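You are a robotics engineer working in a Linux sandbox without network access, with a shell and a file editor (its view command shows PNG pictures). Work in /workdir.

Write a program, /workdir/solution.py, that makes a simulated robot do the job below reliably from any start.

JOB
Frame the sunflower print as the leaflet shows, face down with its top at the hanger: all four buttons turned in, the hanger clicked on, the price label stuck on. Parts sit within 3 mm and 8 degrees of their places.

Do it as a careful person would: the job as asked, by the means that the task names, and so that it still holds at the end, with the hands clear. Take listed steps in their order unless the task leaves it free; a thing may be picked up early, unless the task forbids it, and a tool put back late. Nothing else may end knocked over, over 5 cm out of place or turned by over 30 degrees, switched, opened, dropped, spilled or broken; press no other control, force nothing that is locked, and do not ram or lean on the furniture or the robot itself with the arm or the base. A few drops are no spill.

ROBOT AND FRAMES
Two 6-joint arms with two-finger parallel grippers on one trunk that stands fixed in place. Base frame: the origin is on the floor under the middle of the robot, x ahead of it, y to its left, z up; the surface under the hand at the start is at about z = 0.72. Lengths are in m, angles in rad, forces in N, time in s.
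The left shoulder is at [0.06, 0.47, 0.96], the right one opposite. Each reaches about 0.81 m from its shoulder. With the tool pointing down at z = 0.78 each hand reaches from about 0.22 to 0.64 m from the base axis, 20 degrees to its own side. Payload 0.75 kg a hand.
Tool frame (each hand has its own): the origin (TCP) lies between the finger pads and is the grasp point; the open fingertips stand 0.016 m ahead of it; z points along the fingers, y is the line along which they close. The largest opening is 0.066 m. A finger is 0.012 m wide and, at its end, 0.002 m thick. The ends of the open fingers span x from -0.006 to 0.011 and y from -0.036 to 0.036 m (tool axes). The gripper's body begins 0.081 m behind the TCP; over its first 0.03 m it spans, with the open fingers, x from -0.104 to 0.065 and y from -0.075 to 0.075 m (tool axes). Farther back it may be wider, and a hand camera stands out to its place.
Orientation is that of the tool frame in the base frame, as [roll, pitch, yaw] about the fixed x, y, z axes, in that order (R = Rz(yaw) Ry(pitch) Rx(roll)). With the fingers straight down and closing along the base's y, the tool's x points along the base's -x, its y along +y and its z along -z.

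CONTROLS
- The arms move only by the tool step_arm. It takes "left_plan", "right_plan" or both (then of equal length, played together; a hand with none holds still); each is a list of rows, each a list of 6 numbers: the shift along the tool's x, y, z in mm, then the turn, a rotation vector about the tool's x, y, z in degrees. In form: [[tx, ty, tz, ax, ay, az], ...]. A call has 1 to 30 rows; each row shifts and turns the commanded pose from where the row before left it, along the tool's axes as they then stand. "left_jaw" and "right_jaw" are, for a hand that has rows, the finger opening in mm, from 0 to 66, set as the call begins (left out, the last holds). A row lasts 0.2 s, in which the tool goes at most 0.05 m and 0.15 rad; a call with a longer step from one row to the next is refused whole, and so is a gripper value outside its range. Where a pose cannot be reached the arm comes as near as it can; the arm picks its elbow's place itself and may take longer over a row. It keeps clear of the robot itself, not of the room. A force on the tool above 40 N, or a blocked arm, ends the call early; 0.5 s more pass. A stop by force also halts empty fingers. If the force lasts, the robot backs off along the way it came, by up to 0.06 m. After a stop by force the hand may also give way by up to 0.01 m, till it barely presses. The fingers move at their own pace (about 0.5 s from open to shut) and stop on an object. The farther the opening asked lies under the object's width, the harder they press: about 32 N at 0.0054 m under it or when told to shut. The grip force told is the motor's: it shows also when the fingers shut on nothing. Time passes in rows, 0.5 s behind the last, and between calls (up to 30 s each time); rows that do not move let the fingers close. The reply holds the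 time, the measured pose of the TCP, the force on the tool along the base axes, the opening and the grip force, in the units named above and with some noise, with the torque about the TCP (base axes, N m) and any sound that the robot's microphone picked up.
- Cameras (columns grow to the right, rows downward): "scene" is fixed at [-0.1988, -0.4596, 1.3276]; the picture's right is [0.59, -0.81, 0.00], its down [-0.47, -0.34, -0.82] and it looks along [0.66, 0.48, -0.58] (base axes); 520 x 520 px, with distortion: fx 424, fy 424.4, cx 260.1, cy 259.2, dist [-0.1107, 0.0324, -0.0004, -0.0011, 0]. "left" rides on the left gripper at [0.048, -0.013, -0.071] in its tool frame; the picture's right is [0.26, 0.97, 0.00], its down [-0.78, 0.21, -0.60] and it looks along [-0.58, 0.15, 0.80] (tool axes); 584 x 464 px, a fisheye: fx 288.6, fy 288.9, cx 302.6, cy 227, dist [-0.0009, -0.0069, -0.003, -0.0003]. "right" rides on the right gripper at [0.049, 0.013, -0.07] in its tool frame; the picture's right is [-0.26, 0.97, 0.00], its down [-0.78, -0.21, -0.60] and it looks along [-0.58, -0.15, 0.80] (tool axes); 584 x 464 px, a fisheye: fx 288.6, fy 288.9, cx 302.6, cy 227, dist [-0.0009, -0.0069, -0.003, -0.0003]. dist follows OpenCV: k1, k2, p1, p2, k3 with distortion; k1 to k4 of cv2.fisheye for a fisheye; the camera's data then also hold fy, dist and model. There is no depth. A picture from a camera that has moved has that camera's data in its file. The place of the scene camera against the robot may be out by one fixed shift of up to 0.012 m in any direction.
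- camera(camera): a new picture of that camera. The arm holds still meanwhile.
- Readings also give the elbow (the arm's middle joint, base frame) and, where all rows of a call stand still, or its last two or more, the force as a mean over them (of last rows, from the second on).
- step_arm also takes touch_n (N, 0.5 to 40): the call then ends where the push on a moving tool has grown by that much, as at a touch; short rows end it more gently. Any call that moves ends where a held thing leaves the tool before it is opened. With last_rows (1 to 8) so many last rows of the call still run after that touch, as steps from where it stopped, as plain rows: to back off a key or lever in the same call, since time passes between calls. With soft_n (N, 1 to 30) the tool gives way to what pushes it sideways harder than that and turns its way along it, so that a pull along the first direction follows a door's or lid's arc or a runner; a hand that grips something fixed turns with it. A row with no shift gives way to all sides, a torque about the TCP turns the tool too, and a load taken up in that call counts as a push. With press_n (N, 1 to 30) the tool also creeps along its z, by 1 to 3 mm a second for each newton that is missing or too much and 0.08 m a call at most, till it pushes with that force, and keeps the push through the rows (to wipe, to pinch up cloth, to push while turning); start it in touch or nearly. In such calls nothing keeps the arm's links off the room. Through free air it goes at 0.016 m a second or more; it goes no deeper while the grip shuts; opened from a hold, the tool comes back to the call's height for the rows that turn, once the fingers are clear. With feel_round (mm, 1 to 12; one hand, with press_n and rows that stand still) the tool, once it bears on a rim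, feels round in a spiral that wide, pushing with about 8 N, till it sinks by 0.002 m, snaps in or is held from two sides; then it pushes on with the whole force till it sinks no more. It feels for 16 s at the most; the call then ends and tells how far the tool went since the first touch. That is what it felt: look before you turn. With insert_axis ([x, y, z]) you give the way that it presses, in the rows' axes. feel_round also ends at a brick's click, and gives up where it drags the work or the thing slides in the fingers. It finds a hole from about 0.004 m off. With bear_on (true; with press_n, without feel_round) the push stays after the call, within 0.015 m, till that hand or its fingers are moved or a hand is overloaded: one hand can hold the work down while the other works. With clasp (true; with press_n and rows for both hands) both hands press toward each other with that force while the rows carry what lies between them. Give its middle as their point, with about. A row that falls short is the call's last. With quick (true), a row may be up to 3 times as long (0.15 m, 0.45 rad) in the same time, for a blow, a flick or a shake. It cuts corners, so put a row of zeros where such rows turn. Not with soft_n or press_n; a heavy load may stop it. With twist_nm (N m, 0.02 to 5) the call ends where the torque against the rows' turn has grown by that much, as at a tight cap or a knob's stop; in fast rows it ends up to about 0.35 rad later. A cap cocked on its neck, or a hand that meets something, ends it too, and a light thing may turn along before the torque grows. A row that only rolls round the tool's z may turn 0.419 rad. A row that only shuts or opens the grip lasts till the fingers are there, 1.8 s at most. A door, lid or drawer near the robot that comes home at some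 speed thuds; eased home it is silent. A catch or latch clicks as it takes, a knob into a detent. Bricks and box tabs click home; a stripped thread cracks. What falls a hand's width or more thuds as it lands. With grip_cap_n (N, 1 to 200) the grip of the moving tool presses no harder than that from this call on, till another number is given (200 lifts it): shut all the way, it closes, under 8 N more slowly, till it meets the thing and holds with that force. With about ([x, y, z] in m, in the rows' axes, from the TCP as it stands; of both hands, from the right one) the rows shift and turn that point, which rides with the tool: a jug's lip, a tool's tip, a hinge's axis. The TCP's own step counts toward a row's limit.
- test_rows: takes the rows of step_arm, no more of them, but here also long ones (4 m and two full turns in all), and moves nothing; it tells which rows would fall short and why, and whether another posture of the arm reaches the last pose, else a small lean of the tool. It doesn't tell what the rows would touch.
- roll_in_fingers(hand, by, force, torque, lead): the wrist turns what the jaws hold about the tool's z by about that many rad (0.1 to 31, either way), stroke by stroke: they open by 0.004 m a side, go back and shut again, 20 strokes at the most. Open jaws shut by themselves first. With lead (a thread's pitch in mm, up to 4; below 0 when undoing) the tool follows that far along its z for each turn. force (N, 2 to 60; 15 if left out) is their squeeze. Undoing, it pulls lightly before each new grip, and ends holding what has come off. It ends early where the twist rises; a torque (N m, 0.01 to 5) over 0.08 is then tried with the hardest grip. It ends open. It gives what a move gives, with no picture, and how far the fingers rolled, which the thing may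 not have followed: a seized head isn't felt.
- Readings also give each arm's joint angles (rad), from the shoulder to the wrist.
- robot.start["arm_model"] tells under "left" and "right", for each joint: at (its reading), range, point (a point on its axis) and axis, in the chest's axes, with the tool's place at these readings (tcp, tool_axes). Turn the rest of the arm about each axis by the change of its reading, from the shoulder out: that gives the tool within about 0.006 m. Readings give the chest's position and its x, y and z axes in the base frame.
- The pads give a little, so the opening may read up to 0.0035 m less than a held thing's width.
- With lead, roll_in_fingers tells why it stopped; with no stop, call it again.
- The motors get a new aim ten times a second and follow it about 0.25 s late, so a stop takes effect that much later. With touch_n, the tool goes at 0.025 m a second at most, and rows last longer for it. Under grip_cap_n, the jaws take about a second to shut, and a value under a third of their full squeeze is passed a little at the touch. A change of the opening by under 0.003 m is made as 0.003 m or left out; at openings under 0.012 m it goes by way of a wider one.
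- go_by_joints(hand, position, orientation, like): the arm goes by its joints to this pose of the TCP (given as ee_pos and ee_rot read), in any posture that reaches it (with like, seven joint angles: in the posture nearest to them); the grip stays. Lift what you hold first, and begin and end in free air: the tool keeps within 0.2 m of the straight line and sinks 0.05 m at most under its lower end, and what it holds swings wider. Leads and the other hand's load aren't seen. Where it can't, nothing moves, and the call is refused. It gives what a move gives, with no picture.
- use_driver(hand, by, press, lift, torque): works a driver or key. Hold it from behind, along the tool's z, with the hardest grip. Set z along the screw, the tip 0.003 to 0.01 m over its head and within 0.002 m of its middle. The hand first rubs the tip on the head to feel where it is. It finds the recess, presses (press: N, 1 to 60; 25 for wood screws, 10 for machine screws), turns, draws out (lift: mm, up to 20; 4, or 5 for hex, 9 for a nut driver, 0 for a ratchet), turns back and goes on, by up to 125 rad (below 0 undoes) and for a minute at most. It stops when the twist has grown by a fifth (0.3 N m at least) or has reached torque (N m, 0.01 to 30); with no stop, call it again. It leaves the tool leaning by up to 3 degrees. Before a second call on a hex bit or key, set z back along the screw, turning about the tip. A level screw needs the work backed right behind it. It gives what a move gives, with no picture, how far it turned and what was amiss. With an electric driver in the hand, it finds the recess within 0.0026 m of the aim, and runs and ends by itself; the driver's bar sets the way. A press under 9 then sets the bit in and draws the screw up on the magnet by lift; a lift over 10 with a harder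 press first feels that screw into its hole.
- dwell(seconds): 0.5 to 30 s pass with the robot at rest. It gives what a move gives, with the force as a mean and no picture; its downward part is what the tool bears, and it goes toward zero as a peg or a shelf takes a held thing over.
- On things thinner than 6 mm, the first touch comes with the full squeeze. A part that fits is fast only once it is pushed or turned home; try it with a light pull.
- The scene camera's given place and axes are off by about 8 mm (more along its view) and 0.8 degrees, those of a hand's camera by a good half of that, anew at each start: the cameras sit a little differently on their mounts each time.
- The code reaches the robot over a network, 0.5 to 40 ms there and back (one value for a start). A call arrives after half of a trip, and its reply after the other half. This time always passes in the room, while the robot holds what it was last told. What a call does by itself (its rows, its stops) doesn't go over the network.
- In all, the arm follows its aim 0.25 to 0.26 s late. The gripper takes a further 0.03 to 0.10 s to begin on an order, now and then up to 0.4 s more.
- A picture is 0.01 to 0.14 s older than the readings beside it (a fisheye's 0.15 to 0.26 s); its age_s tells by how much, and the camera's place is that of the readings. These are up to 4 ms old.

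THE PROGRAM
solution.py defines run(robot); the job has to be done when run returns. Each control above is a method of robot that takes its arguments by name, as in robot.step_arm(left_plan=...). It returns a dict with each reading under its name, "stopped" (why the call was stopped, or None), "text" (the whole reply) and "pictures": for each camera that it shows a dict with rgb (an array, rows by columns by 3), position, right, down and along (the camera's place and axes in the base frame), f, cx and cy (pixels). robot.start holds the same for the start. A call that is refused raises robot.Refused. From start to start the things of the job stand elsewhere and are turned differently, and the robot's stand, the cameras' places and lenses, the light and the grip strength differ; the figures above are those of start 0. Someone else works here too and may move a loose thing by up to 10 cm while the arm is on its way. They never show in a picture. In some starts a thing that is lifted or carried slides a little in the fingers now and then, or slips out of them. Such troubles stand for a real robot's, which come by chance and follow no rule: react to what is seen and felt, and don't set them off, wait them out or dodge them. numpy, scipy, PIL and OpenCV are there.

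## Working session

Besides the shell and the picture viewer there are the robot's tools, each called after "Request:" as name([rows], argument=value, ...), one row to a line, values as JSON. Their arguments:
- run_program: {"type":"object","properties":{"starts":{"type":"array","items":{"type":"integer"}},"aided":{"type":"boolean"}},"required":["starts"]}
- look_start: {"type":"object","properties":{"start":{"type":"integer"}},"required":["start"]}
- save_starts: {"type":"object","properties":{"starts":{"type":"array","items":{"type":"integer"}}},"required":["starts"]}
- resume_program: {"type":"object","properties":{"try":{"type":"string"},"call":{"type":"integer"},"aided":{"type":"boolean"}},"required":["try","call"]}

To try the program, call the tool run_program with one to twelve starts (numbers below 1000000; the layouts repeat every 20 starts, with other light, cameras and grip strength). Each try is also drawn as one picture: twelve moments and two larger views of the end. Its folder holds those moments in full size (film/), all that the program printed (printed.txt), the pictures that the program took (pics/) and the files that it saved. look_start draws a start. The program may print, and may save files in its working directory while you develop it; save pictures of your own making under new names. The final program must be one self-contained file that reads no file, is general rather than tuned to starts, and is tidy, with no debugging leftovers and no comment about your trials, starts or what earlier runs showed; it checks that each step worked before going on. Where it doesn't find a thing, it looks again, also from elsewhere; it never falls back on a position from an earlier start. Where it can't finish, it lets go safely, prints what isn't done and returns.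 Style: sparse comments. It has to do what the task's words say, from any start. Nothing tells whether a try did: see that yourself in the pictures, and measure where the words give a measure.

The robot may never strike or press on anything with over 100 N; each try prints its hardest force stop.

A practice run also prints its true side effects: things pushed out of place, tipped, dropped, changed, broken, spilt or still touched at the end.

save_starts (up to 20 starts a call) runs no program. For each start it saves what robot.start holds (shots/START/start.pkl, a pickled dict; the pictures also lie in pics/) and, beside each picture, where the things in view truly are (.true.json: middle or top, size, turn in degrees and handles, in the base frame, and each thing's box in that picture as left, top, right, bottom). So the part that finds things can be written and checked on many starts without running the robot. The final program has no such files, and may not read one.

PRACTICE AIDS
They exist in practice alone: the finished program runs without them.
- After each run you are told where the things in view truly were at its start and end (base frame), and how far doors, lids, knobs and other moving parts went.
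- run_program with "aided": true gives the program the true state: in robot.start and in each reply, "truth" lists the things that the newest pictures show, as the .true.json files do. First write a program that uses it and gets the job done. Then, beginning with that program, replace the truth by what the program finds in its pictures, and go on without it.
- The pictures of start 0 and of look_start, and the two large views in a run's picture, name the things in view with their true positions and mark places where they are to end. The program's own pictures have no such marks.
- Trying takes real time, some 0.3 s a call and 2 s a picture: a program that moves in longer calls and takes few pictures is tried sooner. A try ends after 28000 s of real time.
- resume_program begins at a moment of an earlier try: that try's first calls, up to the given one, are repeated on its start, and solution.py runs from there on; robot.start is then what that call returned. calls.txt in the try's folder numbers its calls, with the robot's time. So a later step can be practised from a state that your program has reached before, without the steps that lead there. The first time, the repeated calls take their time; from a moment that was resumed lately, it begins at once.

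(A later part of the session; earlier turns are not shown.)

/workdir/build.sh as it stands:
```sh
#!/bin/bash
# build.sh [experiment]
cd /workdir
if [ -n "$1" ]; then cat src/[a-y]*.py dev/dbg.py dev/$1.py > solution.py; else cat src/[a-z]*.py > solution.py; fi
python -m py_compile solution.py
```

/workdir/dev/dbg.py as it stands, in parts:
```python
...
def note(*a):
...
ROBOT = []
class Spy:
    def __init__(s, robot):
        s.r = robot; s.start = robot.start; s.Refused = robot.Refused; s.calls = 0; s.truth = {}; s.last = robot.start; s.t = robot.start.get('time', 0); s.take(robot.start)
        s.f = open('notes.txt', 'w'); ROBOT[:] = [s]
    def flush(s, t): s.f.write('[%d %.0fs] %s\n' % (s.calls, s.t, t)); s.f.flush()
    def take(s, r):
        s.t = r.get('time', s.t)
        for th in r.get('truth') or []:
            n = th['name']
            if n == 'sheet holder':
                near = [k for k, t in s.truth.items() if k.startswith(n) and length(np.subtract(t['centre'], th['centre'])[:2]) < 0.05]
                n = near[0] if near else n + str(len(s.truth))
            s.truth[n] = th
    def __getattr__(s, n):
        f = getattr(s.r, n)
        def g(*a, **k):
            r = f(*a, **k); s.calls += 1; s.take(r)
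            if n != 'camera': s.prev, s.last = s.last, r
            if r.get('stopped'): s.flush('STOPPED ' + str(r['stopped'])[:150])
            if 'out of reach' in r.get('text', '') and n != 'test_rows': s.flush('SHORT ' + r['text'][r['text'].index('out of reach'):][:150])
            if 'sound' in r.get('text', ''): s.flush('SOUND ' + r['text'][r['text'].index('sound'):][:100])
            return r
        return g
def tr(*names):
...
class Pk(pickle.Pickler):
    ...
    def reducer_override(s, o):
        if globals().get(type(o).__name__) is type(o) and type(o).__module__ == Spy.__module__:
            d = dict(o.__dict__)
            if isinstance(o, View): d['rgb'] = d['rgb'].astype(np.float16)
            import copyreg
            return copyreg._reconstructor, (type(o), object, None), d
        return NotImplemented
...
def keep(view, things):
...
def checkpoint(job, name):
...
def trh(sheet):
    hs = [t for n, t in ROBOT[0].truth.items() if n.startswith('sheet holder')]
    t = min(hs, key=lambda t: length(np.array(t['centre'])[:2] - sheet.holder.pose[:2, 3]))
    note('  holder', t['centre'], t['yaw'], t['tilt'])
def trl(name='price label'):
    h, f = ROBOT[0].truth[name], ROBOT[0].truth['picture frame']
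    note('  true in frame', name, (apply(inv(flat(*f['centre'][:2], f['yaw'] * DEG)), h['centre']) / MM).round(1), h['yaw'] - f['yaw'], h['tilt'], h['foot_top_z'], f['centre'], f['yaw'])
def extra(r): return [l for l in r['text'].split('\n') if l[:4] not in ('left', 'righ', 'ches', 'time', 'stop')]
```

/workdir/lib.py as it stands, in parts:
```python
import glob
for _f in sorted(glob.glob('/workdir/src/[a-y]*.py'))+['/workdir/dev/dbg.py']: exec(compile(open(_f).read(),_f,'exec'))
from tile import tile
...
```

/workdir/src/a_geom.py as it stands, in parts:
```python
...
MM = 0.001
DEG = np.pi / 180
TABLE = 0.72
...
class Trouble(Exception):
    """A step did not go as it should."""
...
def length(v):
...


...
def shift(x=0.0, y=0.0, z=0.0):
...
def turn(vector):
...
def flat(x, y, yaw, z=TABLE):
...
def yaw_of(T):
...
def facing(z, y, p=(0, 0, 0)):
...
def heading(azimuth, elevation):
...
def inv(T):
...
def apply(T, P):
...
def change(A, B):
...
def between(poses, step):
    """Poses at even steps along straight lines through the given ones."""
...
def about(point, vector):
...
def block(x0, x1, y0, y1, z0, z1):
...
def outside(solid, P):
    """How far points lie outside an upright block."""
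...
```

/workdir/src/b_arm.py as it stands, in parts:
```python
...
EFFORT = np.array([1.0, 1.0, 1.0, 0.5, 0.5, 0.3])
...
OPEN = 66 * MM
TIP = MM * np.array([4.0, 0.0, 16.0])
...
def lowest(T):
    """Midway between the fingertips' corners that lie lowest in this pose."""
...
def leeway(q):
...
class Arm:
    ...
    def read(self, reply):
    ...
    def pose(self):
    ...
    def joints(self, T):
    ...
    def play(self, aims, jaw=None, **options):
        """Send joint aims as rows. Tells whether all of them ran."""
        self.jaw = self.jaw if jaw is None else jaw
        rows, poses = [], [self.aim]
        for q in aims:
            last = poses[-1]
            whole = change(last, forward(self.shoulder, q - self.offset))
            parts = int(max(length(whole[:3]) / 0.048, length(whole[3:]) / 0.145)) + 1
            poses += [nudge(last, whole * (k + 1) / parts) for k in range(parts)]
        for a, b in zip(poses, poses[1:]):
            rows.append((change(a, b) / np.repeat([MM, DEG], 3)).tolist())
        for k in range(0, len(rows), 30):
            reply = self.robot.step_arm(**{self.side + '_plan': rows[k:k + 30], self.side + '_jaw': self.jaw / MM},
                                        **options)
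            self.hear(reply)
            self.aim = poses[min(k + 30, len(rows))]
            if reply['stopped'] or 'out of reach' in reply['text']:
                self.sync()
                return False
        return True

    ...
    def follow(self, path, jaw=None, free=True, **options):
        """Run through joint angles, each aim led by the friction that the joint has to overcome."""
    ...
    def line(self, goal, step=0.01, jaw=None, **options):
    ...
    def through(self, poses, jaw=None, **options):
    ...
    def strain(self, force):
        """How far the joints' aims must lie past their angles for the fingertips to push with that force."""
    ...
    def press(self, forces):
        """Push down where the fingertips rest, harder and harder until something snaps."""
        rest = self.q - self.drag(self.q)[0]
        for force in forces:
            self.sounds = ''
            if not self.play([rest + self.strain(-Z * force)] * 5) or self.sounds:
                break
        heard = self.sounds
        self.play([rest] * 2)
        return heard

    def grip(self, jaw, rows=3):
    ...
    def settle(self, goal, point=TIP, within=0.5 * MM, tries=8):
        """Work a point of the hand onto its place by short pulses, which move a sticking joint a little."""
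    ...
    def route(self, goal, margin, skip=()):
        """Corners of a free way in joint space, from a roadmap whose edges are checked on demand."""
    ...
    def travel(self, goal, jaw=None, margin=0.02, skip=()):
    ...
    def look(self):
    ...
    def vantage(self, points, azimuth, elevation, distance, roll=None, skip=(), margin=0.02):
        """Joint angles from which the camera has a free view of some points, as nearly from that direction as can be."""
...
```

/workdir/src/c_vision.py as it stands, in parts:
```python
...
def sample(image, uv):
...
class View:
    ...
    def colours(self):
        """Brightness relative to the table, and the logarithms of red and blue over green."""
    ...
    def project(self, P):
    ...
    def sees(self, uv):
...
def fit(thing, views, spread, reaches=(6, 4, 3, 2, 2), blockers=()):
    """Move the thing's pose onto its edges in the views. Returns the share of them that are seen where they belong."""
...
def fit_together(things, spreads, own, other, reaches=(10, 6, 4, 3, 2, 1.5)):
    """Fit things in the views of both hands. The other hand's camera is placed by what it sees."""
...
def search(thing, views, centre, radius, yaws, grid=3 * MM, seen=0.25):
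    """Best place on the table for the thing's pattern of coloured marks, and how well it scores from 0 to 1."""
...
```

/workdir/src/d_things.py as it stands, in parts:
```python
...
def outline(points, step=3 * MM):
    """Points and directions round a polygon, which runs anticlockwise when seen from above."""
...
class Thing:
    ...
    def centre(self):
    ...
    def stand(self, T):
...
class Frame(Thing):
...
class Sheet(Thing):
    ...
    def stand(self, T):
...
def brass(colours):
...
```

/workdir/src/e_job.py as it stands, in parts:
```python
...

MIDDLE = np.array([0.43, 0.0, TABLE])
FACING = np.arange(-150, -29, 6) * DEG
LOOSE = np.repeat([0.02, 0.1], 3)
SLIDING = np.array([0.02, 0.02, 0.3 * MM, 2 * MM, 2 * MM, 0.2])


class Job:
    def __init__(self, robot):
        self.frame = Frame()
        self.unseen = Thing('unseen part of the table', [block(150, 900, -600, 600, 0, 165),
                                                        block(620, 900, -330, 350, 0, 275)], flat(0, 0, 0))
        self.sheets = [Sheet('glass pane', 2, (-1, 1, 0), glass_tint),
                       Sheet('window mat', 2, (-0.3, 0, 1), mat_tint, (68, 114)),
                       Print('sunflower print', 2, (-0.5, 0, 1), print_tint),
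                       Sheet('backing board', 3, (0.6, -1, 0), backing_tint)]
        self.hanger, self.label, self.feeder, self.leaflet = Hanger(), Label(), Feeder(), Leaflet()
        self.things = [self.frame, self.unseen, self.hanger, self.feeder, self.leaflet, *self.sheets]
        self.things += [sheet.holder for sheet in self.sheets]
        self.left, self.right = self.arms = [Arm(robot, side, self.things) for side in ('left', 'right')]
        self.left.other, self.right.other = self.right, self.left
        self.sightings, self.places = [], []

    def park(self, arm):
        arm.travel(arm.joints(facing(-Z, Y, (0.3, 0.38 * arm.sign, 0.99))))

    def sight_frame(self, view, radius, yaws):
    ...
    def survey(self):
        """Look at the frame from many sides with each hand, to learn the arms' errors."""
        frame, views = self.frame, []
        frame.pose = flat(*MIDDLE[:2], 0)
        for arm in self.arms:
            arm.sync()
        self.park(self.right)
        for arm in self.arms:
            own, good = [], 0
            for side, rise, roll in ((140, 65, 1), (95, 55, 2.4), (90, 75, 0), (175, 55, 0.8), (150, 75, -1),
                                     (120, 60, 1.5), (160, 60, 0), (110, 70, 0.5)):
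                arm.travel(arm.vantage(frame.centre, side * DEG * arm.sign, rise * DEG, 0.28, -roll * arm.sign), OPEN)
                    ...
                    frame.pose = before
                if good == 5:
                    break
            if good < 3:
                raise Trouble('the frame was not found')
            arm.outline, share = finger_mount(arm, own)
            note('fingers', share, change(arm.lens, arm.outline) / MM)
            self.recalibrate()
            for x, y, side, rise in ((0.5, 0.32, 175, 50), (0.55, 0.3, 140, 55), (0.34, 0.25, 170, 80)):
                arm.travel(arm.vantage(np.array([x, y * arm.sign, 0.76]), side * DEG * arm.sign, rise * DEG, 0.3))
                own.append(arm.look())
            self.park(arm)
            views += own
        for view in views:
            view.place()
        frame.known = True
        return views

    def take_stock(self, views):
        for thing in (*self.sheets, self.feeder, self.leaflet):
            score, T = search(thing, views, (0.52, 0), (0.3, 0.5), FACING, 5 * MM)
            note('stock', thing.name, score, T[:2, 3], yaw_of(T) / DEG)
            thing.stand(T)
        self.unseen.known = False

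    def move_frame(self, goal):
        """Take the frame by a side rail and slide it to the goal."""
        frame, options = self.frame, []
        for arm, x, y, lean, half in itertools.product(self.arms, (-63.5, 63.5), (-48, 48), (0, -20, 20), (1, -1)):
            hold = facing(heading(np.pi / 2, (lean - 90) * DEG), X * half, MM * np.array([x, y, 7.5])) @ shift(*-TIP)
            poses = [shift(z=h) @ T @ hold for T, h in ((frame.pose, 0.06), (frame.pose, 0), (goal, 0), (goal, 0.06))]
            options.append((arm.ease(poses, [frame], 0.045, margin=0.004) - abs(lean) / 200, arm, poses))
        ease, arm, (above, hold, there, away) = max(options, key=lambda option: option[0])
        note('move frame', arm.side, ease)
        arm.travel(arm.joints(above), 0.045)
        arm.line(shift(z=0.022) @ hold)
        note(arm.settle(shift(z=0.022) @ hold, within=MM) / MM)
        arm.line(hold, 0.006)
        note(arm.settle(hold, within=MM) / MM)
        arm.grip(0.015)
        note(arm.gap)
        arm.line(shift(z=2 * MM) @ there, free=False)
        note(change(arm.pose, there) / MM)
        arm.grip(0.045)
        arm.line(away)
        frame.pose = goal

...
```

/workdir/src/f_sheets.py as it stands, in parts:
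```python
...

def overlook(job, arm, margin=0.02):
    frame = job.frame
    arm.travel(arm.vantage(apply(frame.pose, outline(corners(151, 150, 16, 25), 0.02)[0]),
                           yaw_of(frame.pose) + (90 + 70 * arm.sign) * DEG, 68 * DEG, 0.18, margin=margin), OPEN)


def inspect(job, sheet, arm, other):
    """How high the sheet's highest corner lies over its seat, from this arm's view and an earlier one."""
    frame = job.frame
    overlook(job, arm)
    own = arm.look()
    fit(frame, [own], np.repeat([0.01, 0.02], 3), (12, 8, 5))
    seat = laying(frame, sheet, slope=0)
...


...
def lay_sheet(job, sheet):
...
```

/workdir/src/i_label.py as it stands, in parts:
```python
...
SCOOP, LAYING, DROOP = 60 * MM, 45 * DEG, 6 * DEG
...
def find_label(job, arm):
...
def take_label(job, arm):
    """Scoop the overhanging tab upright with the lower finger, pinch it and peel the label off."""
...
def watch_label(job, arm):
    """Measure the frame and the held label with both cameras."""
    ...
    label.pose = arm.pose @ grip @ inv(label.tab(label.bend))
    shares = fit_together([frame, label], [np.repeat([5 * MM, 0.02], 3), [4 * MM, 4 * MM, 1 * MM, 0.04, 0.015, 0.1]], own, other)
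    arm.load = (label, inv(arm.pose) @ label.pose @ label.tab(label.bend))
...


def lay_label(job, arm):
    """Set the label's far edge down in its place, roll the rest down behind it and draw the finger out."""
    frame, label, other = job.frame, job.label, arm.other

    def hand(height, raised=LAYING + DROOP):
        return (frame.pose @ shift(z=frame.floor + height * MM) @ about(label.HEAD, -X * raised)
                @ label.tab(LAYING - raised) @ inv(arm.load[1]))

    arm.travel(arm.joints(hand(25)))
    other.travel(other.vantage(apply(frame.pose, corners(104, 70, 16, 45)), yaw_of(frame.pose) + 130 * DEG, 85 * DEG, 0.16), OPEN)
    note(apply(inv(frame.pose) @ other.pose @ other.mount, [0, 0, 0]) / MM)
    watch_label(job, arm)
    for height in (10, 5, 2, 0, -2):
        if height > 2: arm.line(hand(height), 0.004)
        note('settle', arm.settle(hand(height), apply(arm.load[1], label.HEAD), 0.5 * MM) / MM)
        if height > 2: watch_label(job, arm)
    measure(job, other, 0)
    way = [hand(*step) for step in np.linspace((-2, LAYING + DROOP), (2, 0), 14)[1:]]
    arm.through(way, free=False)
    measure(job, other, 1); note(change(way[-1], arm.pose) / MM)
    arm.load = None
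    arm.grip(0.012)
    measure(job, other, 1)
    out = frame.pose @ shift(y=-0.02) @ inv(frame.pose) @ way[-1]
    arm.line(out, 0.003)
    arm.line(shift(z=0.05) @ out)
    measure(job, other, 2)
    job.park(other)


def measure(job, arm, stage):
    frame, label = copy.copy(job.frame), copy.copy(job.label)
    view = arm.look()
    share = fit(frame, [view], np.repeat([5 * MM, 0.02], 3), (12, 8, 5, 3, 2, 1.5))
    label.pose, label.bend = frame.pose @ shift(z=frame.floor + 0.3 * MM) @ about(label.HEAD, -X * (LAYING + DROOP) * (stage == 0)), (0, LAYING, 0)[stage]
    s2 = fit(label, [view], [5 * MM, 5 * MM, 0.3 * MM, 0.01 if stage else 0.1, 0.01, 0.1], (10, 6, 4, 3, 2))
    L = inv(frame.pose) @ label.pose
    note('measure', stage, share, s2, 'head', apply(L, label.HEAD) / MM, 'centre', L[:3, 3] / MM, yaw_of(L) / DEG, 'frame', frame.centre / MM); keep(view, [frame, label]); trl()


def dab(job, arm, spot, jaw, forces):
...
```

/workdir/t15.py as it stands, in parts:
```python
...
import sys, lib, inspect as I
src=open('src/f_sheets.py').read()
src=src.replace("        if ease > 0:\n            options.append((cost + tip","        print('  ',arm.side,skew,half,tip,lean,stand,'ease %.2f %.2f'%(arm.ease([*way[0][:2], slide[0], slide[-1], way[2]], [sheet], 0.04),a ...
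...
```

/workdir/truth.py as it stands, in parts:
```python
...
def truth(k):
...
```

```bash
cd /workdir && cp -r src src_v1 && python - <<'E'
s=open('src/b_arm.py').read()
s=s.replace('''        self.jaw = self.jaw if jaw is None else jaw
        corners = self.route(goal, margin, skip)
        path, pace = [], 0.07 if self.load else 0.1
        for a, b in zip(corners, corners[1:]):
            n = int(length((b - a) * np.maximum(EFFORT, 0.8)) / pace * 1.25) + 2
            s = np.arange(1, n + 1) / n
            path += list(a + (s - 0.1 * np.sin(2 * np.pi * s))[:, None] * (b - a))
        if not self.follow(path):
            raise Trouble('the %s arm was stopped on its way' % self.side)
''','''        self.jaw = self.jaw if jaw is None else jaw
        if leeway(goal) < -0.05:
            raise Trouble('the %s arm cannot reach that far' % self.side)
        for _ in range(2):
            corners = self.route(goal, margin, skip)
            path, pace = [], 0.07 if self.load else 0.1
            for a, b in zip(corners, corners[1:]):
                n = int(length((b - a) * np.maximum(EFFORT, 0.8)) / pace * 1.25) + 2
                s = np.arange(1, n + 1) / n
                path += list(a + (s - 0.1 * np.sin(2 * np.pi * s))[:, None] * (b - a))
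            if self.follow(path) or np.abs(self.q - goal).max() < 0.06:
                return
        raise Trouble('the %s arm was stopped on its way' % self.side)
''')
s=s.replace('''        for force in forces:
            self.sounds = ''
            if not self.play([rest + self.strain(-Z * force)] * 5) or self.sounds:
                break
        heard = self.sounds
        self.play([rest] * 2)
        return heard
''','''        self.sounds = ''
        for force in forces:
            if not self.play([rest + self.strain(-Z * force)] * 5) or self.sounds:
                break
        self.play([rest] * 2)
''')
open('src/b_arm.py','w').write(s)

s=open('src/e_job.py').read()
i=s.index('    def move_frame')
s=s[:i].rstrip()+'\n'
s=s.replace('''        arm.travel(arm.joints(facing(-Z, Y, (0.3, 0.38 * arm.sign, 0.99))))
''','''        home = arm.joints(facing(-Z, Y, (0.3, 0.38 * arm.sign, 0.99)))
        if np.abs(arm.q - home).max() > 0.1:
            arm.travel(home)
''')
s=s.replace('''            for x, y, side, rise in ((0.5, 0.32, 175, 50), (0.55, 0.3, 140, 55), (0.34, 0.25, 170, 80)):
                arm.travel(arm.vantage(np.array([x, y * arm.sign, 0.76]), side * DEG * arm.sign, rise * DEG, 0.3))
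                own.append(arm.look())
            self.park(arm)
            views += own
''','''            views += own + self.look_around(arm)
''')
s=s.replace('''    def take_stock(self, views):
        for thing in (*self.sheets, self.feeder, self.leaflet):
''','''    def look_around(self, arm):
        views = []
        for x, y, side, rise in ((0.5, 0.32, 175, 50), (0.55, 0.3, 140, 55), (0.34, 0.25, 170, 80)):
            arm.travel(arm.vantage(np.array([x, y * arm.sign, 0.76]), side * DEG * arm.sign, rise * DEG, 0.3), OPEN)
            views.append(arm.look())
        self.park(arm)
        return views

    def take_stock(self, things, views):
        for thing in things:
''')
s=s.replace("SLIDING = np.array([0.02, 0.02, 0.3 * MM, 2 * MM, 2 * MM, 0.2])\n","SNUG = np.repeat([5 * MM, 0.02], 3)\n")
s=s.replace("        self.frame = Frame()\n","        self.robot, self.frame = robot, Frame()\n")
s+='''

def best(options, what):
    """The option with the highest merit, which comes first in each; none will do whose merit is not above zero."""
    merit, *choice = max(options, key=lambda option: option[0])
    note('best', what, merit)
    if merit <= 0:
        raise Trouble('%s is out of reach' % what)
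    return choice


def overlook(job, arm, margin=0.02):
    frame = job.frame
    arm.travel(arm.vantage(apply(frame.pose, outline(corners(151, 150, 16, 25), 0.02)[0]),
                           yaw_of(frame.pose) + (90 + 70 * arm.sign) * DEG, 68 * DEG, 0.18, margin=margin), OPEN)


def spot_frame(job, view, radius=0.03, swing=12):
    """Measure the frame near where it was; tells whether it was seen."""
    frame, before = job.frame, job.frame.pose
    yaws = yaw_of(before) + np.arange(-swing, swing + 1, 4) * DEG
    score, frame.pose = search(frame, [view], frame.centre, radius, yaws, 3 * MM, 0.1)
    fits = []
    for guess in (before, frame.pose):
        frame.pose = guess
        fits.append((fit(frame, [view], SNUG, (12, 8, 5, 3, 2, 1.5)), frame.pose))
    share, frame.pose = max(fits, key=lambda option: option[0])
    note('frame', score, [round(float(f[0]), 2) for f in fits], frame.centre / MM, yaw_of(frame.pose) / DEG); keep(view, [frame])
    if score < 0.55 or share < 0.3:
        frame.pose = before
    return frame.pose is not before


def find_frame(job, arm):
    for side, distance, radius, swing in ((160, 0.22, 0.05, 20), (140, 0.3, 0.14, 60), (100, 0.34, 0.2, 60)):
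        edge = apply(job.frame.pose, outline(corners(151, 201, 16), 0.03)[0])
        arm.travel(arm.vantage(edge, side * DEG * arm.sign, 68 * DEG, distance), OPEN)
        if spot_frame(job, arm.look(), radius, swing):
            return
    raise Trouble('the frame was not found')


def check_frame(job, arm):
    if not spot_frame(job, arm.look()):
        raise Trouble('the frame is no longer where it was')


def move_frame(job, goal):
    """Take the empty frame by a side rail and slide it to the goal."""
    frame, options = job.frame, []
    for arm, x, y, lean, half in itertools.product(job.arms, (-63.5, 63.5), (-48, 48), (0, -20, 20), (1, -1)):
        hold = facing(heading(np.pi / 2, (lean - 90) * DEG), X * half, MM * np.array([x, y, 7.5])) @ shift(*-TIP)
        poses = [shift(z=h) @ T @ hold for T in (frame.pose, goal) for h in (0.06, 0)]
        options.append((arm.ease(poses, [frame], 0.045, margin=0.004) * (1 - abs(lean) / 100), arm, hold))
    arm, hold = best(options, 'the frame')
    job.park(arm.other)
    arm.travel(arm.joints(shift(z=0.06) @ frame.pose @ hold), OPEN)
    check_frame(job, arm)
    for height in (0.022, 0):
        arm.line(shift(z=height) @ frame.pose @ hold, 0.008, 0.045)
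        arm.settle(shift(z=height) @ frame.pose @ hold, within=MM, tries=5)
    arm.grip(0.015)
    note('rail', arm.gap)
    if arm.gap > 0.018:
        arm.line(shift(z=2 * MM) @ goal @ hold, free=False)
        frame.pose = goal
    arm.grip(0.045)
    arm.line(shift(z=0.06) @ arm.pose)
    find_frame(job, arm)
    job.park(arm)


def push_frame(job, goal):
    """Push the frame ahead and square with both fingertips on its near side."""
    frame, options = job.frame, []
    for arm, lean, half in itertools.product(job.arms, (0, 15), (1, -1)):
        hold = facing(heading(np.pi / 2, (lean - 90) * DEG), X * half, MM * np.array([0, -107, 9])) @ shift(*-TIP)
        poses = [shift(z=h) @ T @ shift(y=-0.01) @ hold for T in (frame.pose, goal) for h in (0.04, 0)]
        options.append((arm.ease(poses, [frame], OPEN, margin=0) * (1 + lean / 50), arm, hold))
    arm, hold = best(options, 'the frame')
    job.park(arm.other)
    arm.travel(arm.joints(shift(z=0.04) @ frame.pose @ shift(y=-0.01) @ hold), OPEN)
    check_frame(job, arm)
    arm.line(frame.pose @ shift(y=-0.01) @ hold, 0.006)
    arm.through(between([arm.pose, frame.pose @ hold, goal @ hold], 0.004), free=False)
    frame.pose = goal
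    arm.line(goal @ shift(0, -0.01, 0.04) @ hold)
    find_frame(job, arm)
    job.park(arm)


def square_frame(job):
    for _ in range(3):
        miss = change(FILLING, job.frame.pose)
        if length(miss[:2]) < 0.012 and abs(miss[5]) < 5 * DEG:
            return
        move_frame(job, FILLING)
    raise Trouble('the frame did not come to its working place')


def dab(job, spots, jaw, forces):
    """Press on spots of the frame with both fingertips, which stand apart along its width."""
    frame, options = job.frame, []
    for arm, lean, half in itertools.product(job.arms, (0, 15, 25, 35), (1, -1)):
        touch = turn(X * lean * DEG) @ facing(-Z, X * half)
        touch = touch @ shift(*-lowest(touch))
        poses = [frame.pose @ shift(*spot + Z * h) @ touch for spot in spots for h in (0.04, 0)]
        options.append((arm.ease(poses, [frame], jaw, margin=0) * (1 - lean / 50), arm, touch))
    arm, touch = best(options, 'the spot to press')
    job.park(arm.other)
    arm.travel(arm.joints(frame.pose @ shift(*spots[0] + Z * 0.04) @ touch), OPEN)
    check_frame(job, arm)
    for spot in spots:
        above, down = (frame.pose @ shift(*spot + Z * h) @ touch for h in (8 * MM, -1.5 * MM))
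        arm.line(above, 0.006, jaw)
        arm.settle(above, within=MM, tries=4)
        arm.line(down, 0.003, free=False)
        arm.press(forces)
        note('dab', ROBOT[0].prev[arm.side + '_ft_force'], change(down, arm.pose)[:3] / MM, arm.sounds)
        arm.line(above, 0.004, free=False)
    arm.line(shift(z=0.035) @ above)
    return arm
'''
s=s.replace("MIDDLE = np.array([0.43, 0.0, TABLE])\n","FILLING = flat(0.41, 0, -90 * DEG)\n")
s=s.replace("flat(*MIDDLE[:2], 0)","flat(0.43, 0, 0)")
open('src/e_job.py','w').write(s)

s=open('src/f_sheets.py').read()
i=s.index('def overlook'); j=s.index('def inspect')
s=s[:i]+s[j:]
s=s.replace("np.repeat([5 * MM, 0.02], 3)","SNUG")
open('src/f_sheets.py','w').write(s)
E
cat > src/g_buttons.py <<'E'


# ---------------------------------------------------------------- the buttons

BUTTONS = {'top': (41.8, -85.8, 0), 'right': (60.6, -12, 90), 'left': (-60.6, 12, -90), 'bottom': (-10, 85.8, 180)}
TURNED, ENOUGH = 97 * DEG, 85 * DEG


def button_pose(frame, name, angle):
    x, y, parked = BUTTONS[name]
    return frame.pose @ shift(x * MM, y * MM, frame.TOP * MM) @ turn(Z * (parked * DEG + angle))


def button_angle(frame, name, view):
    """How far the button is turned in, or None if it is not in view."""
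    angles = np.arange(-21, 112, 1.5) * DEG
    tab = MM * np.array([(x, y, 1.5) for x in (8, 11, 14, 17) for y in (-2.5, 0, 2.5)]
                        + [(x, 0, z) for x in (9, 12, 15) for z in (5, 9)])
    uv = view.project(np.array([apply(button_pose(frame, name, angle), tab) for angle in angles]))
    score = (sample(brass(view.colours()), uv) * view.sees(uv)).mean(1)
    weight = np.maximum(score - 0.7 * score.max(), 0) + 1e-9
    note('button', name, score.max(), angles @ weight / weight.sum() / DEG, 'true', ROBOT[0].truth.get(name + ' turn button', {}).get('now'))
    return angles @ weight / weight.sum() if score.max() > 0.4 else None


def turn_button(job, name):
    """Pinch the button's fin and turn it about its pivot."""
    frame, options = job.frame, []

    def hand(hold, angle, height=0.0):
        return shift(z=height) @ button_pose(frame, name, angle) @ hold

    def look_from(angle):
        arm.travel(arm.joints(hand(hold, angle, 0.04)), OPEN)
        view = arm.look()
        found = button_angle(frame, name, view) if spot_frame(job, view) else None
        if found is None:
            raise Trouble('the %s button is not where it was' % name)
        return found

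    for arm, half, lean in itertools.product(job.arms, (1, -1), (0, 15, -15, 25, -25, 35, -35)):
        hold = shift((12 - lean / 15) * MM, 0, 3.5 * MM) @ turn(Y * lean * DEG) @ facing(-Z, Y * half)
        hold = hold @ shift(*-TIP) @ shift(z=-5 * MM * abs(np.sin(lean * DEG)))
        poses = [hand(hold, 0, 0.04)] + [hand(hold, a) for a in np.linspace(0, TURNED, 5)] + [hand(hold, TURNED, 0.04)]
        options.append((arm.ease(poses, [frame], 0.024, margin=0) * (1 - abs(lean) / 55), arm, hold))
    arm, hold = best(options, 'the %s button' % name)
    job.park(arm.other)
    angle = look_from(0)
    for _ in range(3):
        if angle > ENOUGH:
            break
        for height in (0.012, 0):
            arm.line(hand(hold, angle, height), 0.005, 0.024)
            arm.settle(hand(hold, angle, height), within=MM, tries=5)
        arm.grip(0)
        arm.through([hand(hold, a) for a in np.linspace(angle, TURNED, 20)], free=False)
        arm.grip(0.024)
        arm.line(shift(z=0.04) @ arm.pose)
        angle = look_from(np.pi / 2)
    job.park(arm)
    if angle <= ENOUGH:
        raise Trouble('the %s button did not turn in' % name)
E
cat > src/h_hanger.py <<'E'


# ---------------------------------------------------------------- the hanger

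SEAT = shift(0, -91.6 * MM, 16.2 * MM) @ turn(Z * np.pi)
LYING = [5 * MM, 3 * MM, 5 * MM, 0.02, 0.3, 0.02]
ALL_ROUND = np.arange(0, 360, 10) * DEG


def pinch(lean, half, y, z):
    """The hand's pose on the hanger, closing along its plate and leaning from its z toward its y."""
    return facing(-heading(np.pi / 2, (90 - lean) * DEG), X * half, MM * np.array([0, y, z])) @ shift(*-TIP)


SLANTED = pinch(48, -1, 1, 8.6)


def spot_hanger(hanger, view, centre, radius):
    score, T = search(hanger, [view], centre, radius, ALL_ROUND, 1.5 * MM)
    fits = []
    for half in (0, np.pi):
        hanger.pose = T @ about(-5 * MM * Y, Z * half) @ hanger.ON_SIDE
        fits.append((fit(hanger, [view], LYING, (10, 6, 4, 3, 2, 1.5)), hanger.pose))
    share, T = max(fits, key=lambda option: option[0])
    hanger.pose = flat(*T[:2, 3], yaw_of(T), T[2, 3] - 5 * MM) @ hanger.ON_SIDE
    note('hanger', score, [round(float(f[0]), 2) for f in fits], apply(hanger.pose, 2.5 * MM * Z), yaw_of(hanger.pose) / DEG)
    keep(view, [hanger]); tr('picture hanger')
    hanger.known = score > 0.4 and share > 0.55
    return hanger.known


def glints(job, view):
    """Places on the table with a patch of brass colour, the largest first."""
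    step = 2 * MM
    plane = np.stack(np.broadcast_arrays(np.arange(0.2, 0.65, step)[:, None], np.arange(-0.3, 0.5, step), TABLE + 5 * MM), -1)
    tint = sample(brass(view.colours()) * view.free, view.project(plane))
    tint *= length(plane - view.pose[:3, 3]) < 0.42
    tint *= outside(block(-76, 76, -101, 101, -50, 50), apply(inv(job.frame.pose), plane)) > 4 * MM
    mass = cv2.GaussianBlur(tint.astype(np.float32), (0, 0), 4)
    peaks = (mass == cv2.dilate(mass, np.ones((21, 21)))) & (mass > 0.06)
    note('glints', (plane[peaks][:, :2] / MM).round().tolist(), mass[peaks].round(2)); keep(view, [])
    return plane[peaks][np.argsort(-mass[peaks])][:3]


def find_hanger(job, arm):
    hanger = job.hanger
    hanger.known = False
    for spot in ((0.34, 0.22), (0.34, 0.35), (0.45, 0.2), (0.3, 0.05)):
        arm.travel(arm.vantage(np.r_[spot, TABLE] + corners(160, 220, 0), np.pi, 65 * DEG, 0.24), OPEN)
        for place in glints(job, arm.look()):
            arm.travel(arm.vantage(place + corners(50, 50, 0), np.pi, 65 * DEG, 0.15), OPEN)
            if spot_hanger(hanger, arm.look(), place, 0.03):
                return
    raise Trouble('the hanger was not found')


def take_hanger(job, arm, hold, jaw):
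    hanger = job.hanger
    arm.travel(arm.joints(shift(z=0.03) @ hanger.pose @ hold), OPEN, 0.012)
    if not spot_hanger(hanger, arm.look(), hanger.centre, 0.012):
        raise Trouble('the hanger is no longer where it was')
    goal = hanger.pose @ hold
    for height in (0.012, 0):
        arm.line(shift(z=height) @ goal, 0.005, jaw)
        note('settle', arm.settle(shift(z=height) @ goal, within=0.7 * MM) / MM)
    keep(arm.look(), [hanger])
    arm.grip(0)
    note('gap', arm.gap / MM)
    if min(abs(arm.gap - 0.021), abs(arm.gap - 0.039)) > 3 * MM:
        raise Trouble('the fingers missed the hanger')
    arm.load, hanger.known = (hanger, inv(arm.pose) @ hanger.pose), False
    arm.line(shift(z=0.04) @ goal, 0.008, free=False)


def slanted_ease(job, arm, T):
    return arm.ease([shift(z=h) @ T @ SLANTED for h in (0.03, 0)], [job.hanger], 0.036, margin=0)


def turn_hanger(job, arm):
    """Lay the hanger where it can be taken at a slant."""
    hanger, options = job.hanger, []
    for x, y, yaw in itertools.product((0.39, 0.41), (0.15, 0.17), (-90, -75)):
        goal = flat(x, y + job.frame.centre[1], yaw * DEG) @ hanger.ON_SIDE
        for half in (1, -1):
            hold = pinch(90, half, -2.5, 0.75)
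            ease = [arm.ease([shift(z=h) @ T @ hold for h in (0.03, 0)], [hanger], 0.056, margin=0) for T in (hanger.pose, goal)]
            options.append((min(*ease, slanted_ease(job, arm, goal)), goal, hold))
    goal, hold = best(options, 'the hanger')
    take_hanger(job, arm, hold, 0.056)
    down = goal @ inv(arm.load[1])
    arm.travel(arm.joints(shift(z=0.04) @ down))
    arm.line(shift(z=MM) @ down, 0.006, free=False)
    arm.load = None
    hanger.stand(goal)
    arm.grip(0.056)
    arm.line(shift(z=0.03) @ down)
    arm.grip(OPEN)
    if not spot_hanger(hanger, arm.look(), hanger.centre, 0.02):
        raise Trouble('the hanger did not come to lie as it should')


def watch_hanger(job, arm):
    """Measure the frame and the held hanger with both cameras."""
    frame, (hanger, grip) = job.frame, arm.load
    own, other = arm.look(), arm.other.look()
    hanger.pose = arm.pose @ grip
    shares = fit_together([frame, hanger], [SNUG, [0.7 * MM, 1.5 * MM, 1.5 * MM, 0.03, 0.02, 0.02]], own, other)
    arm.load = (hanger, inv(arm.pose) @ hanger.pose)
    note('watch', np.array(shares).round(2), (change(grip, arm.load[1]) / MM).round(1), 'to seat', (change(frame.pose @ SEAT, hanger.pose) / MM).round(1),
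         'frame', (frame.centre / MM).round(1), yaw_of(frame.pose) / DEG)
    keep(own, [frame, hanger]); keep(other, [frame, hanger]); trl('picture hanger')
    return min(shares)


def insert_hanger(job, arm):
    """Set the pegs into the holes of the frame's plate and let go."""
    frame, hanger, other = job.frame, job.hanger, arm.other

    def hand(height):
        return frame.pose @ SEAT @ shift(z=height * MM) @ inv(arm.load[1])

    arm.travel(arm.joints(hand(30)), margin=0.012)
    check_frame(job, arm)
    other.travel(other.vantage(apply(frame.pose @ SEAT, corners(50, 20, 5)), yaw_of(frame.pose) + 20 * DEG, 35 * DEG, 0.16), OPEN)
    watch_hanger(job, arm)
    for height in (12, 8):
        arm.line(hand(height), 0.004)
        note('settle', arm.settle(hand(height), apply(arm.load[1], -6 * MM * Z)) / MM)
        watch_hanger(job, arm)
    for height in (5, 2):
        note('settle', arm.settle(hand(height), apply(arm.load[1], -6 * MM * Z), tries=5) / MM)
    watch_hanger(job, arm)
    arm.load = None
    arm.grip(0.05)
    arm.line(shift(z=0.035) @ arm.pose, 0.006)
    arm.grip(OPEN)
    hanger.pose = frame.pose @ SEAT @ shift(z=1.5 * MM)
    own, side = arm.look(), other.look()
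    shares = fit_together([frame, hanger], [SNUG, np.repeat([3 * MM, 0.1], 3)], own, side)
    note('placed', np.round(shares, 2), (change(frame.pose @ SEAT, hanger.pose) / MM).round(1)); trl('picture hanger')
    keep(own, [frame, hanger]); keep(side, [frame, hanger])


def fit_hanger(job):
    frame, hanger, arm = job.frame, job.hanger, job.left
    if frame.centre[0] < 0.47:
        push_frame(job, flat(0.48, frame.centre[1], -90 * DEG))
    find_hanger(job, arm)
    if slanted_ease(job, arm, hanger.pose) < 0.05:
        turn_hanger(job, arm)
    take_hanger(job, arm, SLANTED, 0.036)
    checkpoint(job, 'hanger_taken')
    insert_hanger(job, arm)
    arm = dab(job, [apply(SEAT, 11 * MM * Z)], 0.012, range(10, 41, 5))
    trl('picture hanger')
    if not arm.sounds:
        raise Trouble('the hanger did not click')
    job.park(arm)
E
python - <<'E'
s=open('/workdir/src/i_label.py').read()
s=s.replace("np.repeat([5 * MM, 0.02], 3)","SNUG")
i=s.index('def lay_label')
s=s[:i]+'''def lay_label(job, arm):
    """Set the label's far edge down in its place, roll the rest down behind it and draw the finger out."""
    frame, label, other = job.frame, job.label, arm.other

    def hand(height, raised=LAYING + DROOP):
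        return (frame.pose @ shift(z=frame.floor + height * MM) @ about(label.HEAD, -X * raised)
                @ label.tab(LAYING - raised) @ inv(arm.load[1]))

    arm.travel(arm.joints(hand(25)))
    other.travel(other.vantage(apply(frame.pose, corners(104, 70, 16, 45)), yaw_of(frame.pose) + 130 * DEG, 85 * DEG, 0.16), OPEN)
    watch_label(job, arm)
    for height in (10, 5):
        arm.line(hand(height), 0.004)
        note('settle', arm.settle(hand(height), apply(arm.load[1], label.HEAD), 0.7 * MM) / MM)
        watch_label(job, arm)
    for height in (2, 0, -2):
        note('settle', arm.settle(hand(height), apply(arm.load[1], label.HEAD)) / MM)
    way = [hand(*step) for step in np.linspace((-2, LAYING + DROOP), (2, 0), 14)[1:]]
    arm.through(way, free=False)
    arm.load = None
    arm.grip(0.012)
    out = frame.pose @ shift(y=-0.02) @ inv(frame.pose) @ way[-1]
    arm.line(out, 0.003)
    arm.line(shift(z=0.05) @ out)
    label_miss(job, other.look())


def label_miss(job, view):
    """How far the label lies from its place, as a shift and a turn."""
    frame, label = job.frame, job.label
    spot_frame(job, view)
    label.pose, label.bend = frame.pose @ shift(z=frame.floor + 0.3 * MM), 0.0
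    share = fit(label, [view], [5 * MM, 5 * MM, 0.3 * MM, 0.01, 0.01, 0.1], (16, 10, 6, 4, 3, 2))
    miss = change(frame.pose, label.pose)
    note('label miss', share, miss[:2] / MM, miss[5] / DEG); keep(view, [frame, label]); trl()
    if share < 0.6:
        raise Trouble('the label does not lie on the backing')
    return length(miss[:2]), abs(miss[5])


def stick_label(job):
    arm = job.right
    job.park(arm.other)
    find_label(job, arm)
    take_label(job, arm)
    checkpoint(job, 'label_taken')
    lay_label(job, arm)
    arm = dab(job, [np.array([0, y * MM, job.frame.floor]) for y in (27, 0, -27)], 0.026, [10])
    overlook(job, arm)
    off, turned = label_miss(job, arm.look())
    job.park(arm)
    if off > 3 * MM or turned > 8 * DEG:
        raise Trouble('the label is stuck on %.0f mm and %.0f degrees off its place' % (off / MM, turned / DEG))
'''
open('/workdir/src/i_label.py','w').write(s)
E
cat > dev/full.py <<'E'
import traceback
@experiment
def run(robot):
    job = Job(robot)
    job.take_stock([*job.sheets, job.feeder, job.leaflet], job.survey())
    square_frame(job)
    checkpoint(job, 'squared')
    for sheet in job.sheets:
        lay_sheet(job, sheet)
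    for a in job.arms: job.park(a)
    checkpoint(job, 'filled')
    for name in BUTTONS:
        turn_button(job, name)
    checkpoint(job, 'buttoned')
    fit_hanger(job)
    checkpoint(job, 'hung')
    stick_label(job)
    note('ALL DONE')
E
python - <<'E'
s=open('/workdir/dev/dbg.py').read()
s=s.replace("""            if 'sound' in r.get('text', ''): s.flush('SOUND ' + r['text'][r['text'].index('sound'):][:100])
""","""            for l in r.get('text', '').splitlines():
                if l.startswith('heard'): s.flush('SOUND ' + l[:100])
""")
s=s.replace("""            s.truth[n] = th
""","""            old = s.truth.get(n)
            if old and length(np.subtract(old['centre'], th['centre'])) > 0.012 and 'button' not in n: s.flush('  moved %s %s %s -> %s %s tilt %s' % (n, old['centre'], old.get('yaw'), th['centre'], th.get('yaw'), th.get('tilt'))) if hasattr(s, 'f') else 0
            s.truth[n] = th
""")
s=s.replace("s.take(robot.start)\n        s.f = open('notes.txt', 'w'); ROBOT[:] = [s]","s.f = open('notes.txt', 'w'); ROBOT[:] = [s]; s.take(robot.start)")
s=s.replace("""    h, f = ROBOT[0].truth[name], ROBOT[0].truth['picture frame']
""","""    if name not in ROBOT[0].truth: return
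    h, f = ROBOT[0].truth[name], ROBOT[0].truth['picture frame']
""")
s=s.replace("""    t = min(hs,""","""    if not hs: return
    t = min(hs,""")
s=s.replace("if isinstance(o, View): d['rgb'] = d['rgb'].astype(np.float16)","if isinstance(o, View): d['rgb'] = np.clip(d['rgb'].round(), 0, 255).astype(np.uint8) if d['arm'] is None else d['rgb'].astype(np.float16)")
open('/workdir/dev/dbg.py','w').write(s)
E
./build.sh full; df -h /workdir | tail -1; du -sh runs
```

```text
/dev/vda        252G  3.4G   78G   5% /
1.9G	runs
```

Request:
run_program(starts=[17,6,1], aided=true)

```text
start 17: the program crashed; ended at 705 s after 325 calls; force stops 0; side effects: none; picture: runs/043_start17/film.png
truly, at the start (base frame, m): picture frame middle [0.445, -0.052, 0.728], turned -66.0 degrees; glass pane middle [0.446, 0.35, 0.802], turned -121.0 degrees; window mat middle [0.444, -0.316, 0.802], turned -61.0 degrees; sunflower print middle [0.565, 0.314, 0.802], turned -87.0 degrees; backing board middle [0.661, -0.25, 0.802], turned -117.0 degrees; price label middle [0.249, -0.332, 0.795], turned -90.0 degrees; picture hanger middle [0.399, 0.235, 0.725], turned 56.0 degrees; label feeder middle [0.294, -0.332, 0.757], turned -90.0 degrees; sheet holder middle [0.442, -0.317, 0.731], turned -61.0 degrees; top turn button middle [0.389, -0.135, 0.741], turned to 0.0 degrees (shut 0.0, open 90.0); right turn button middle [0.468, -0.108, 0.741], turned to 0.0 degrees (shut 0.0, open 90.0); left turn button middle [0.422, 0.004, 0.741], turned to 0.0 degrees (shut 0.0, open 90.0); bottom turn button middle [0.515, 0.002, 0.741], turned to 0.0 degrees (shut 0.0, open 90.0); hanger block middle [0.34, 0.29, 0.729], turned -90.0 degrees; sheet holder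 middle [0.661, -0.25, 0.731], turned -117.0 degrees; sheet holder middle [0.447, 0.349, 0.731], turned -121.0 degrees
truly, at the end (base frame, m): picture frame middle [0.425, 0.009, 0.728], turned -86.0 degrees; sunflower print middle [0.425, 0.008, 0.731], turned -86.0 degrees; backing board middle [0.428, 0.021, 0.743], turned -97.0 degrees; price label middle [0.249, -0.332, 0.795], turned -90.0 degrees; picture hanger middle [0.399, 0.235, 0.725], turned 56.0 degrees; top turn button middle [0.352, -0.038, 0.741], turned to 90.0 degrees (shut 0.0, open 90.0); right turn button middle [0.427, -0.052, 0.741], turned to 0.0 degrees (shut 0.0, open 90.0); left turn button middle [0.423, 0.07, 0.741], turned to 0.0 degrees (shut 0.0, open 90.0); bottom turn button middle [0.509, 0.034, 0.741], turned to 0.0 degrees (shut 0.0, open 90.0); hanger block middle [0.34, 0.29, 0.729], turned -90.0 degrees; sheet holder middle [0.447, 0.349, 0.731], turned -119.0 degrees; sheet holder middle [0.443, -0.317, 0.731], turned -62.0 degrees; label feeder middle [0.294, -0.332, 0.757], turned -90.0 degrees; sheet holder middle [0.651, -0.242, 0.731], turned -122.0 degrees; sheet holder middle [0.566, 0.314, 0.731], turned -87.0 degrees; framing leaflet middle [0.741, 0.102, 0.853], turned -89.0 degrees
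truly, parts that move: top turn button turns from 0 (shut) to 90 (open) degrees: 0 at the start, 0 to 90 on the way, 90 at the end; right turn button turns from 0 (shut) to 90 (open) degrees: 0 at the start, 0 to 0 on the way, 0 at the end; left turn button turns from 0 (shut) to 90 (open) degrees: 0 at the start, 0 to 0 on the way, 0 at the end; bottom turn button turns from 0 (shut) to 90 (open) degrees: 0 at the start, 0 to 0 on the way, 0 at the end
Traceback (most recent call last):
  File "solution.py", line 1855, in run
    try: body(robot)
         ~~~~^^^^^^^
  File "solution.py", line 1880, in run
    turn_button(job, name)
    ~~~~~~~~~~~^^^^^^^^^^^
  File "solution.py", line 1480, in turn_button
    angle = look_from(np.pi / 2)
  File "solution.py", line 1459, in look_from
    raise Trouble('the %s button is not where it was' % name)
<run_path>.Trouble: the top button is not where it was

start 6: the program crashed; ended at 671 s after 299 calls; force stops 0; side effects: none; picture: runs/043_start6/film.png
truly, at the start (base frame, m): picture frame middle [0.445, -0.083, 0.728], turned -29.0 degrees; glass pane middle [0.371, 0.345, 0.802], turned -79.0 degrees; window mat middle [0.439, -0.308, 0.802], turned -93.0 degrees; sunflower print middle [0.579, 0.309, 0.802], turned -83.0 degrees; backing board middle [0.527, -0.297, 0.802], turned -91.0 degrees; price label middle [0.255, -0.284, 0.795], turned -92.0 degrees; picture hanger middle [0.394, 0.122, 0.725], turned -97.0 degrees; label feeder middle [0.3, -0.286, 0.757], turned -92.0 degrees; sheet holder middle [0.437, -0.308, 0.731], turned -93.0 degrees; top turn button middle [0.449, -0.183, 0.741], turned to 0.0 degrees (shut 0.0, open 90.0); left turn button middle [0.393, -0.051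, 0.741], turned to 0.0 degrees (shut 0.0, open 90.0); sheet holder middle [0.527, -0.297, 0.731], turned -91.0 degrees; bottom turn button middle [0.469, 0.002, 0.741], turned to 0.0 degrees (shut 0.0, open 90.0); right turn button middle [0.497, -0.114, 0.741], turned to 0.0 degrees (shut 0.0, open 90.0); hanger block middle [0.29, 0.29, 0.729], turned -90.0 degrees; sheet holder middle [0.372, 0.345, 0.731], turned -79.0 degrees
truly, at the end (base frame, m): picture frame middle [0.428, 0.002, 0.728], turned -92.0 degrees; window mat middle [0.429, 0.002, 0.729], turned -92.0 degrees; sunflower print middle [0.429, 0.001, 0.731], turned -92.0 degrees; backing board middle [0.428, 0.003, 0.738], turned -96.0 degrees; price label middle [0.255, -0.284, 0.795], turned -92.0 degrees; picture hanger middle [0.394, 0.122, 0.725], turned -97.0 degrees; top turn button middle [0.341, -0.047, 0.741], turned to 0.0 degrees (shut 0.0, open 90.0); right turn button middle [0.424, -0.059, 0.741], turned to 0.0 degrees (shut 0.0, open 90.0); left turn button middle [0.432, 0.062, 0.741], turned to 0.0 degrees (shut 0.0, open 90.0); bottom turn button middle [0.514, 0.019, 0.741], turned to 0.0 degrees (shut 0.0, open 90.0); label feeder middle [0.3, -0.286, 0.757], turned -92.0 degrees; sheet holder middle [0.37, 0.345, 0.731], turned -79.0 degrees; hanger block middle [0.29, 0.29, 0.729], turned -90.0 degrees; sheet holder middle [0.437, -0.308, 0.731], turned -93.0 degrees; sheet holder middle [0.528, -0.297, 0.731], turned -90.0 degrees; framing leaflet middle [0.73, -0.075, 0.853], turned -85.0 degrees
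truly, parts that move: top turn button turns from 0 (shut) to 90 (open) degrees: 0 at the start, 0 to 0 on the way, 0 at the end; left turn button turns from 0 (shut) to 90 (open) degrees: 0 at the start, 0 to 0 on the way, 0 at the end; bottom turn button turns from 0 (shut) to 90 (open) degrees: 0 at the start, 0 to 0 on the way, 0 at the end; right turn button turns from 0 (shut) to 90 (open) degrees: 0 at the start, 0 to 0 on the way, 0 at the end
Traceback (most recent call last):
  File "solution.py", line 1855, in run
    try: body(robot)
         ~~~~^^^^^^^
  File "solution.py", line 1880, in run
    turn_button(job, name)
    ~~~~~~~~~~~^^^^^^^^^^^
  File "solution.py", line 1469, in turn_button
    angle = look_from(0)
  File "solution.py", line 1459, in look_from
    raise Trouble('the %s button is not where it was' % name)
<run_path>.Trouble: the top button is not where it was

start 1: the program crashed; ended at 701 s after 303 calls; force stops 0; side effects: none; picture: runs/043_start1/film.png
truly, at the start (base frame, m): picture frame middle [0.363, -0.024, 0.728], turned -47.0 degrees; glass pane middle [0.394, 0.353, 0.802], turned -73.0 degrees; window mat middle [0.442, -0.27, 0.802], turned -90.0 degrees; sunflower print middle [0.517, 0.417, 0.802], turned -87.0 degrees; backing board middle [0.527, -0.32, 0.802], turned -94.0 degrees; price label middle [0.26, -0.308, 0.795], turned -59.0 degrees; picture hanger middle [0.308, 0.223, 0.725], turned 50.0 degrees; left turn button middle [0.323, 0.022, 0.741], turned to 0.0 degrees (shut 0.0, open 90.0); bottom turn button middle [0.412, 0.049, 0.741], turned to 0.0 degrees (shut 0.0, open 90.0); label feeder middle [0.299, -0.285, 0.757], turned -59.0 degrees; sheet holder middle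 [0.44, -0.27, 0.731], turned -90.0 degrees; right turn button middle [0.403, -0.07, 0.741], turned to 0.0 degrees (shut 0.0, open 90.0); sheet holder middle [0.527, -0.32, 0.731], turned -94.0 degrees; top turn button middle [0.336, -0.12, 0.741], turned to 0.0 degrees (shut 0.0, open 90.0); hanger block middle [0.29, 0.34, 0.729], turned -90.0 degrees; sheet holder middle [0.395, 0.353, 0.731], turned -73.0 degrees
truly, at the end (base frame, m): picture frame middle [0.435, 0.002, 0.728], turned -74.0 degrees; backing board middle [0.435, 0.001, 0.733], turned -74.0 degrees; price label middle [0.26, -0.308, 0.795], turned -59.0 degrees; picture hanger middle [0.308, 0.223, 0.725], turned 50.0 degrees; label feeder middle [0.299, -0.285, 0.757], turned -59.0 degrees; hanger block middle [0.29, 0.34, 0.729], turned -90.0 degrees; sheet holder middle [0.394, 0.353, 0.731], turned -73.0 degrees; sheet holder middle [0.441, -0.27, 0.731], turned -90.0 degrees; sheet holder middle [0.518, 0.417, 0.731], turned -86.0 degrees; sheet holder middle [0.529, -0.32, 0.731], turned -94.0 degrees; top turn button middle [0.373, -0.06, 0.741], turned to 90.0 degrees (shut 0.0, open 90.0); left turn button middle [0.432, 0.054, 0.741], turned to 90.0 degrees (shut 0.0, open 90.0); right turn button middle [0.437, -0.051, 0.741], turned to 89.7 degrees (shut 0.0, open 90.0)
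truly, parts that move: left turn button turns from 0 (shut) to 90 (open) degrees: 0 at the start, 0 to 90 on the way, 90 at the end; bottom turn button turns from 0 (shut) to 90 (open) degrees: 0 at the start, 0 to 0 on the way, 0 at the end; right turn button turns from 0 (shut) to 90 (open) degrees: 0 at the start, 0 to 89.7 on the way, 89.7 at the end; top turn button turns from 0 (shut) to 90 (open) degrees: 0 at the start, 0 to 90 on the way, 90 at the end
Traceback (most recent call last):
  File "solution.py", line 1855, in run
    try: body(robot)
         ~~~~^^^^^^^
  File "solution.py", line 1880, in run
    turn_button(job, name)
    ~~~~~~~~~~~^^^^^^^^^^^
  File "solution.py", line 1467, in turn_button
    arm, hold = best(options, 'the %s button' % name)
                ~~~~^^^^^^^^^^^^^^^^^^^^^^^^^^^^^^^^^
  File "solution.py", line 1061, in best
    raise Trouble('%s is out of reach' % what)
<run_path>.Trouble: the bottom button is out of reach
```

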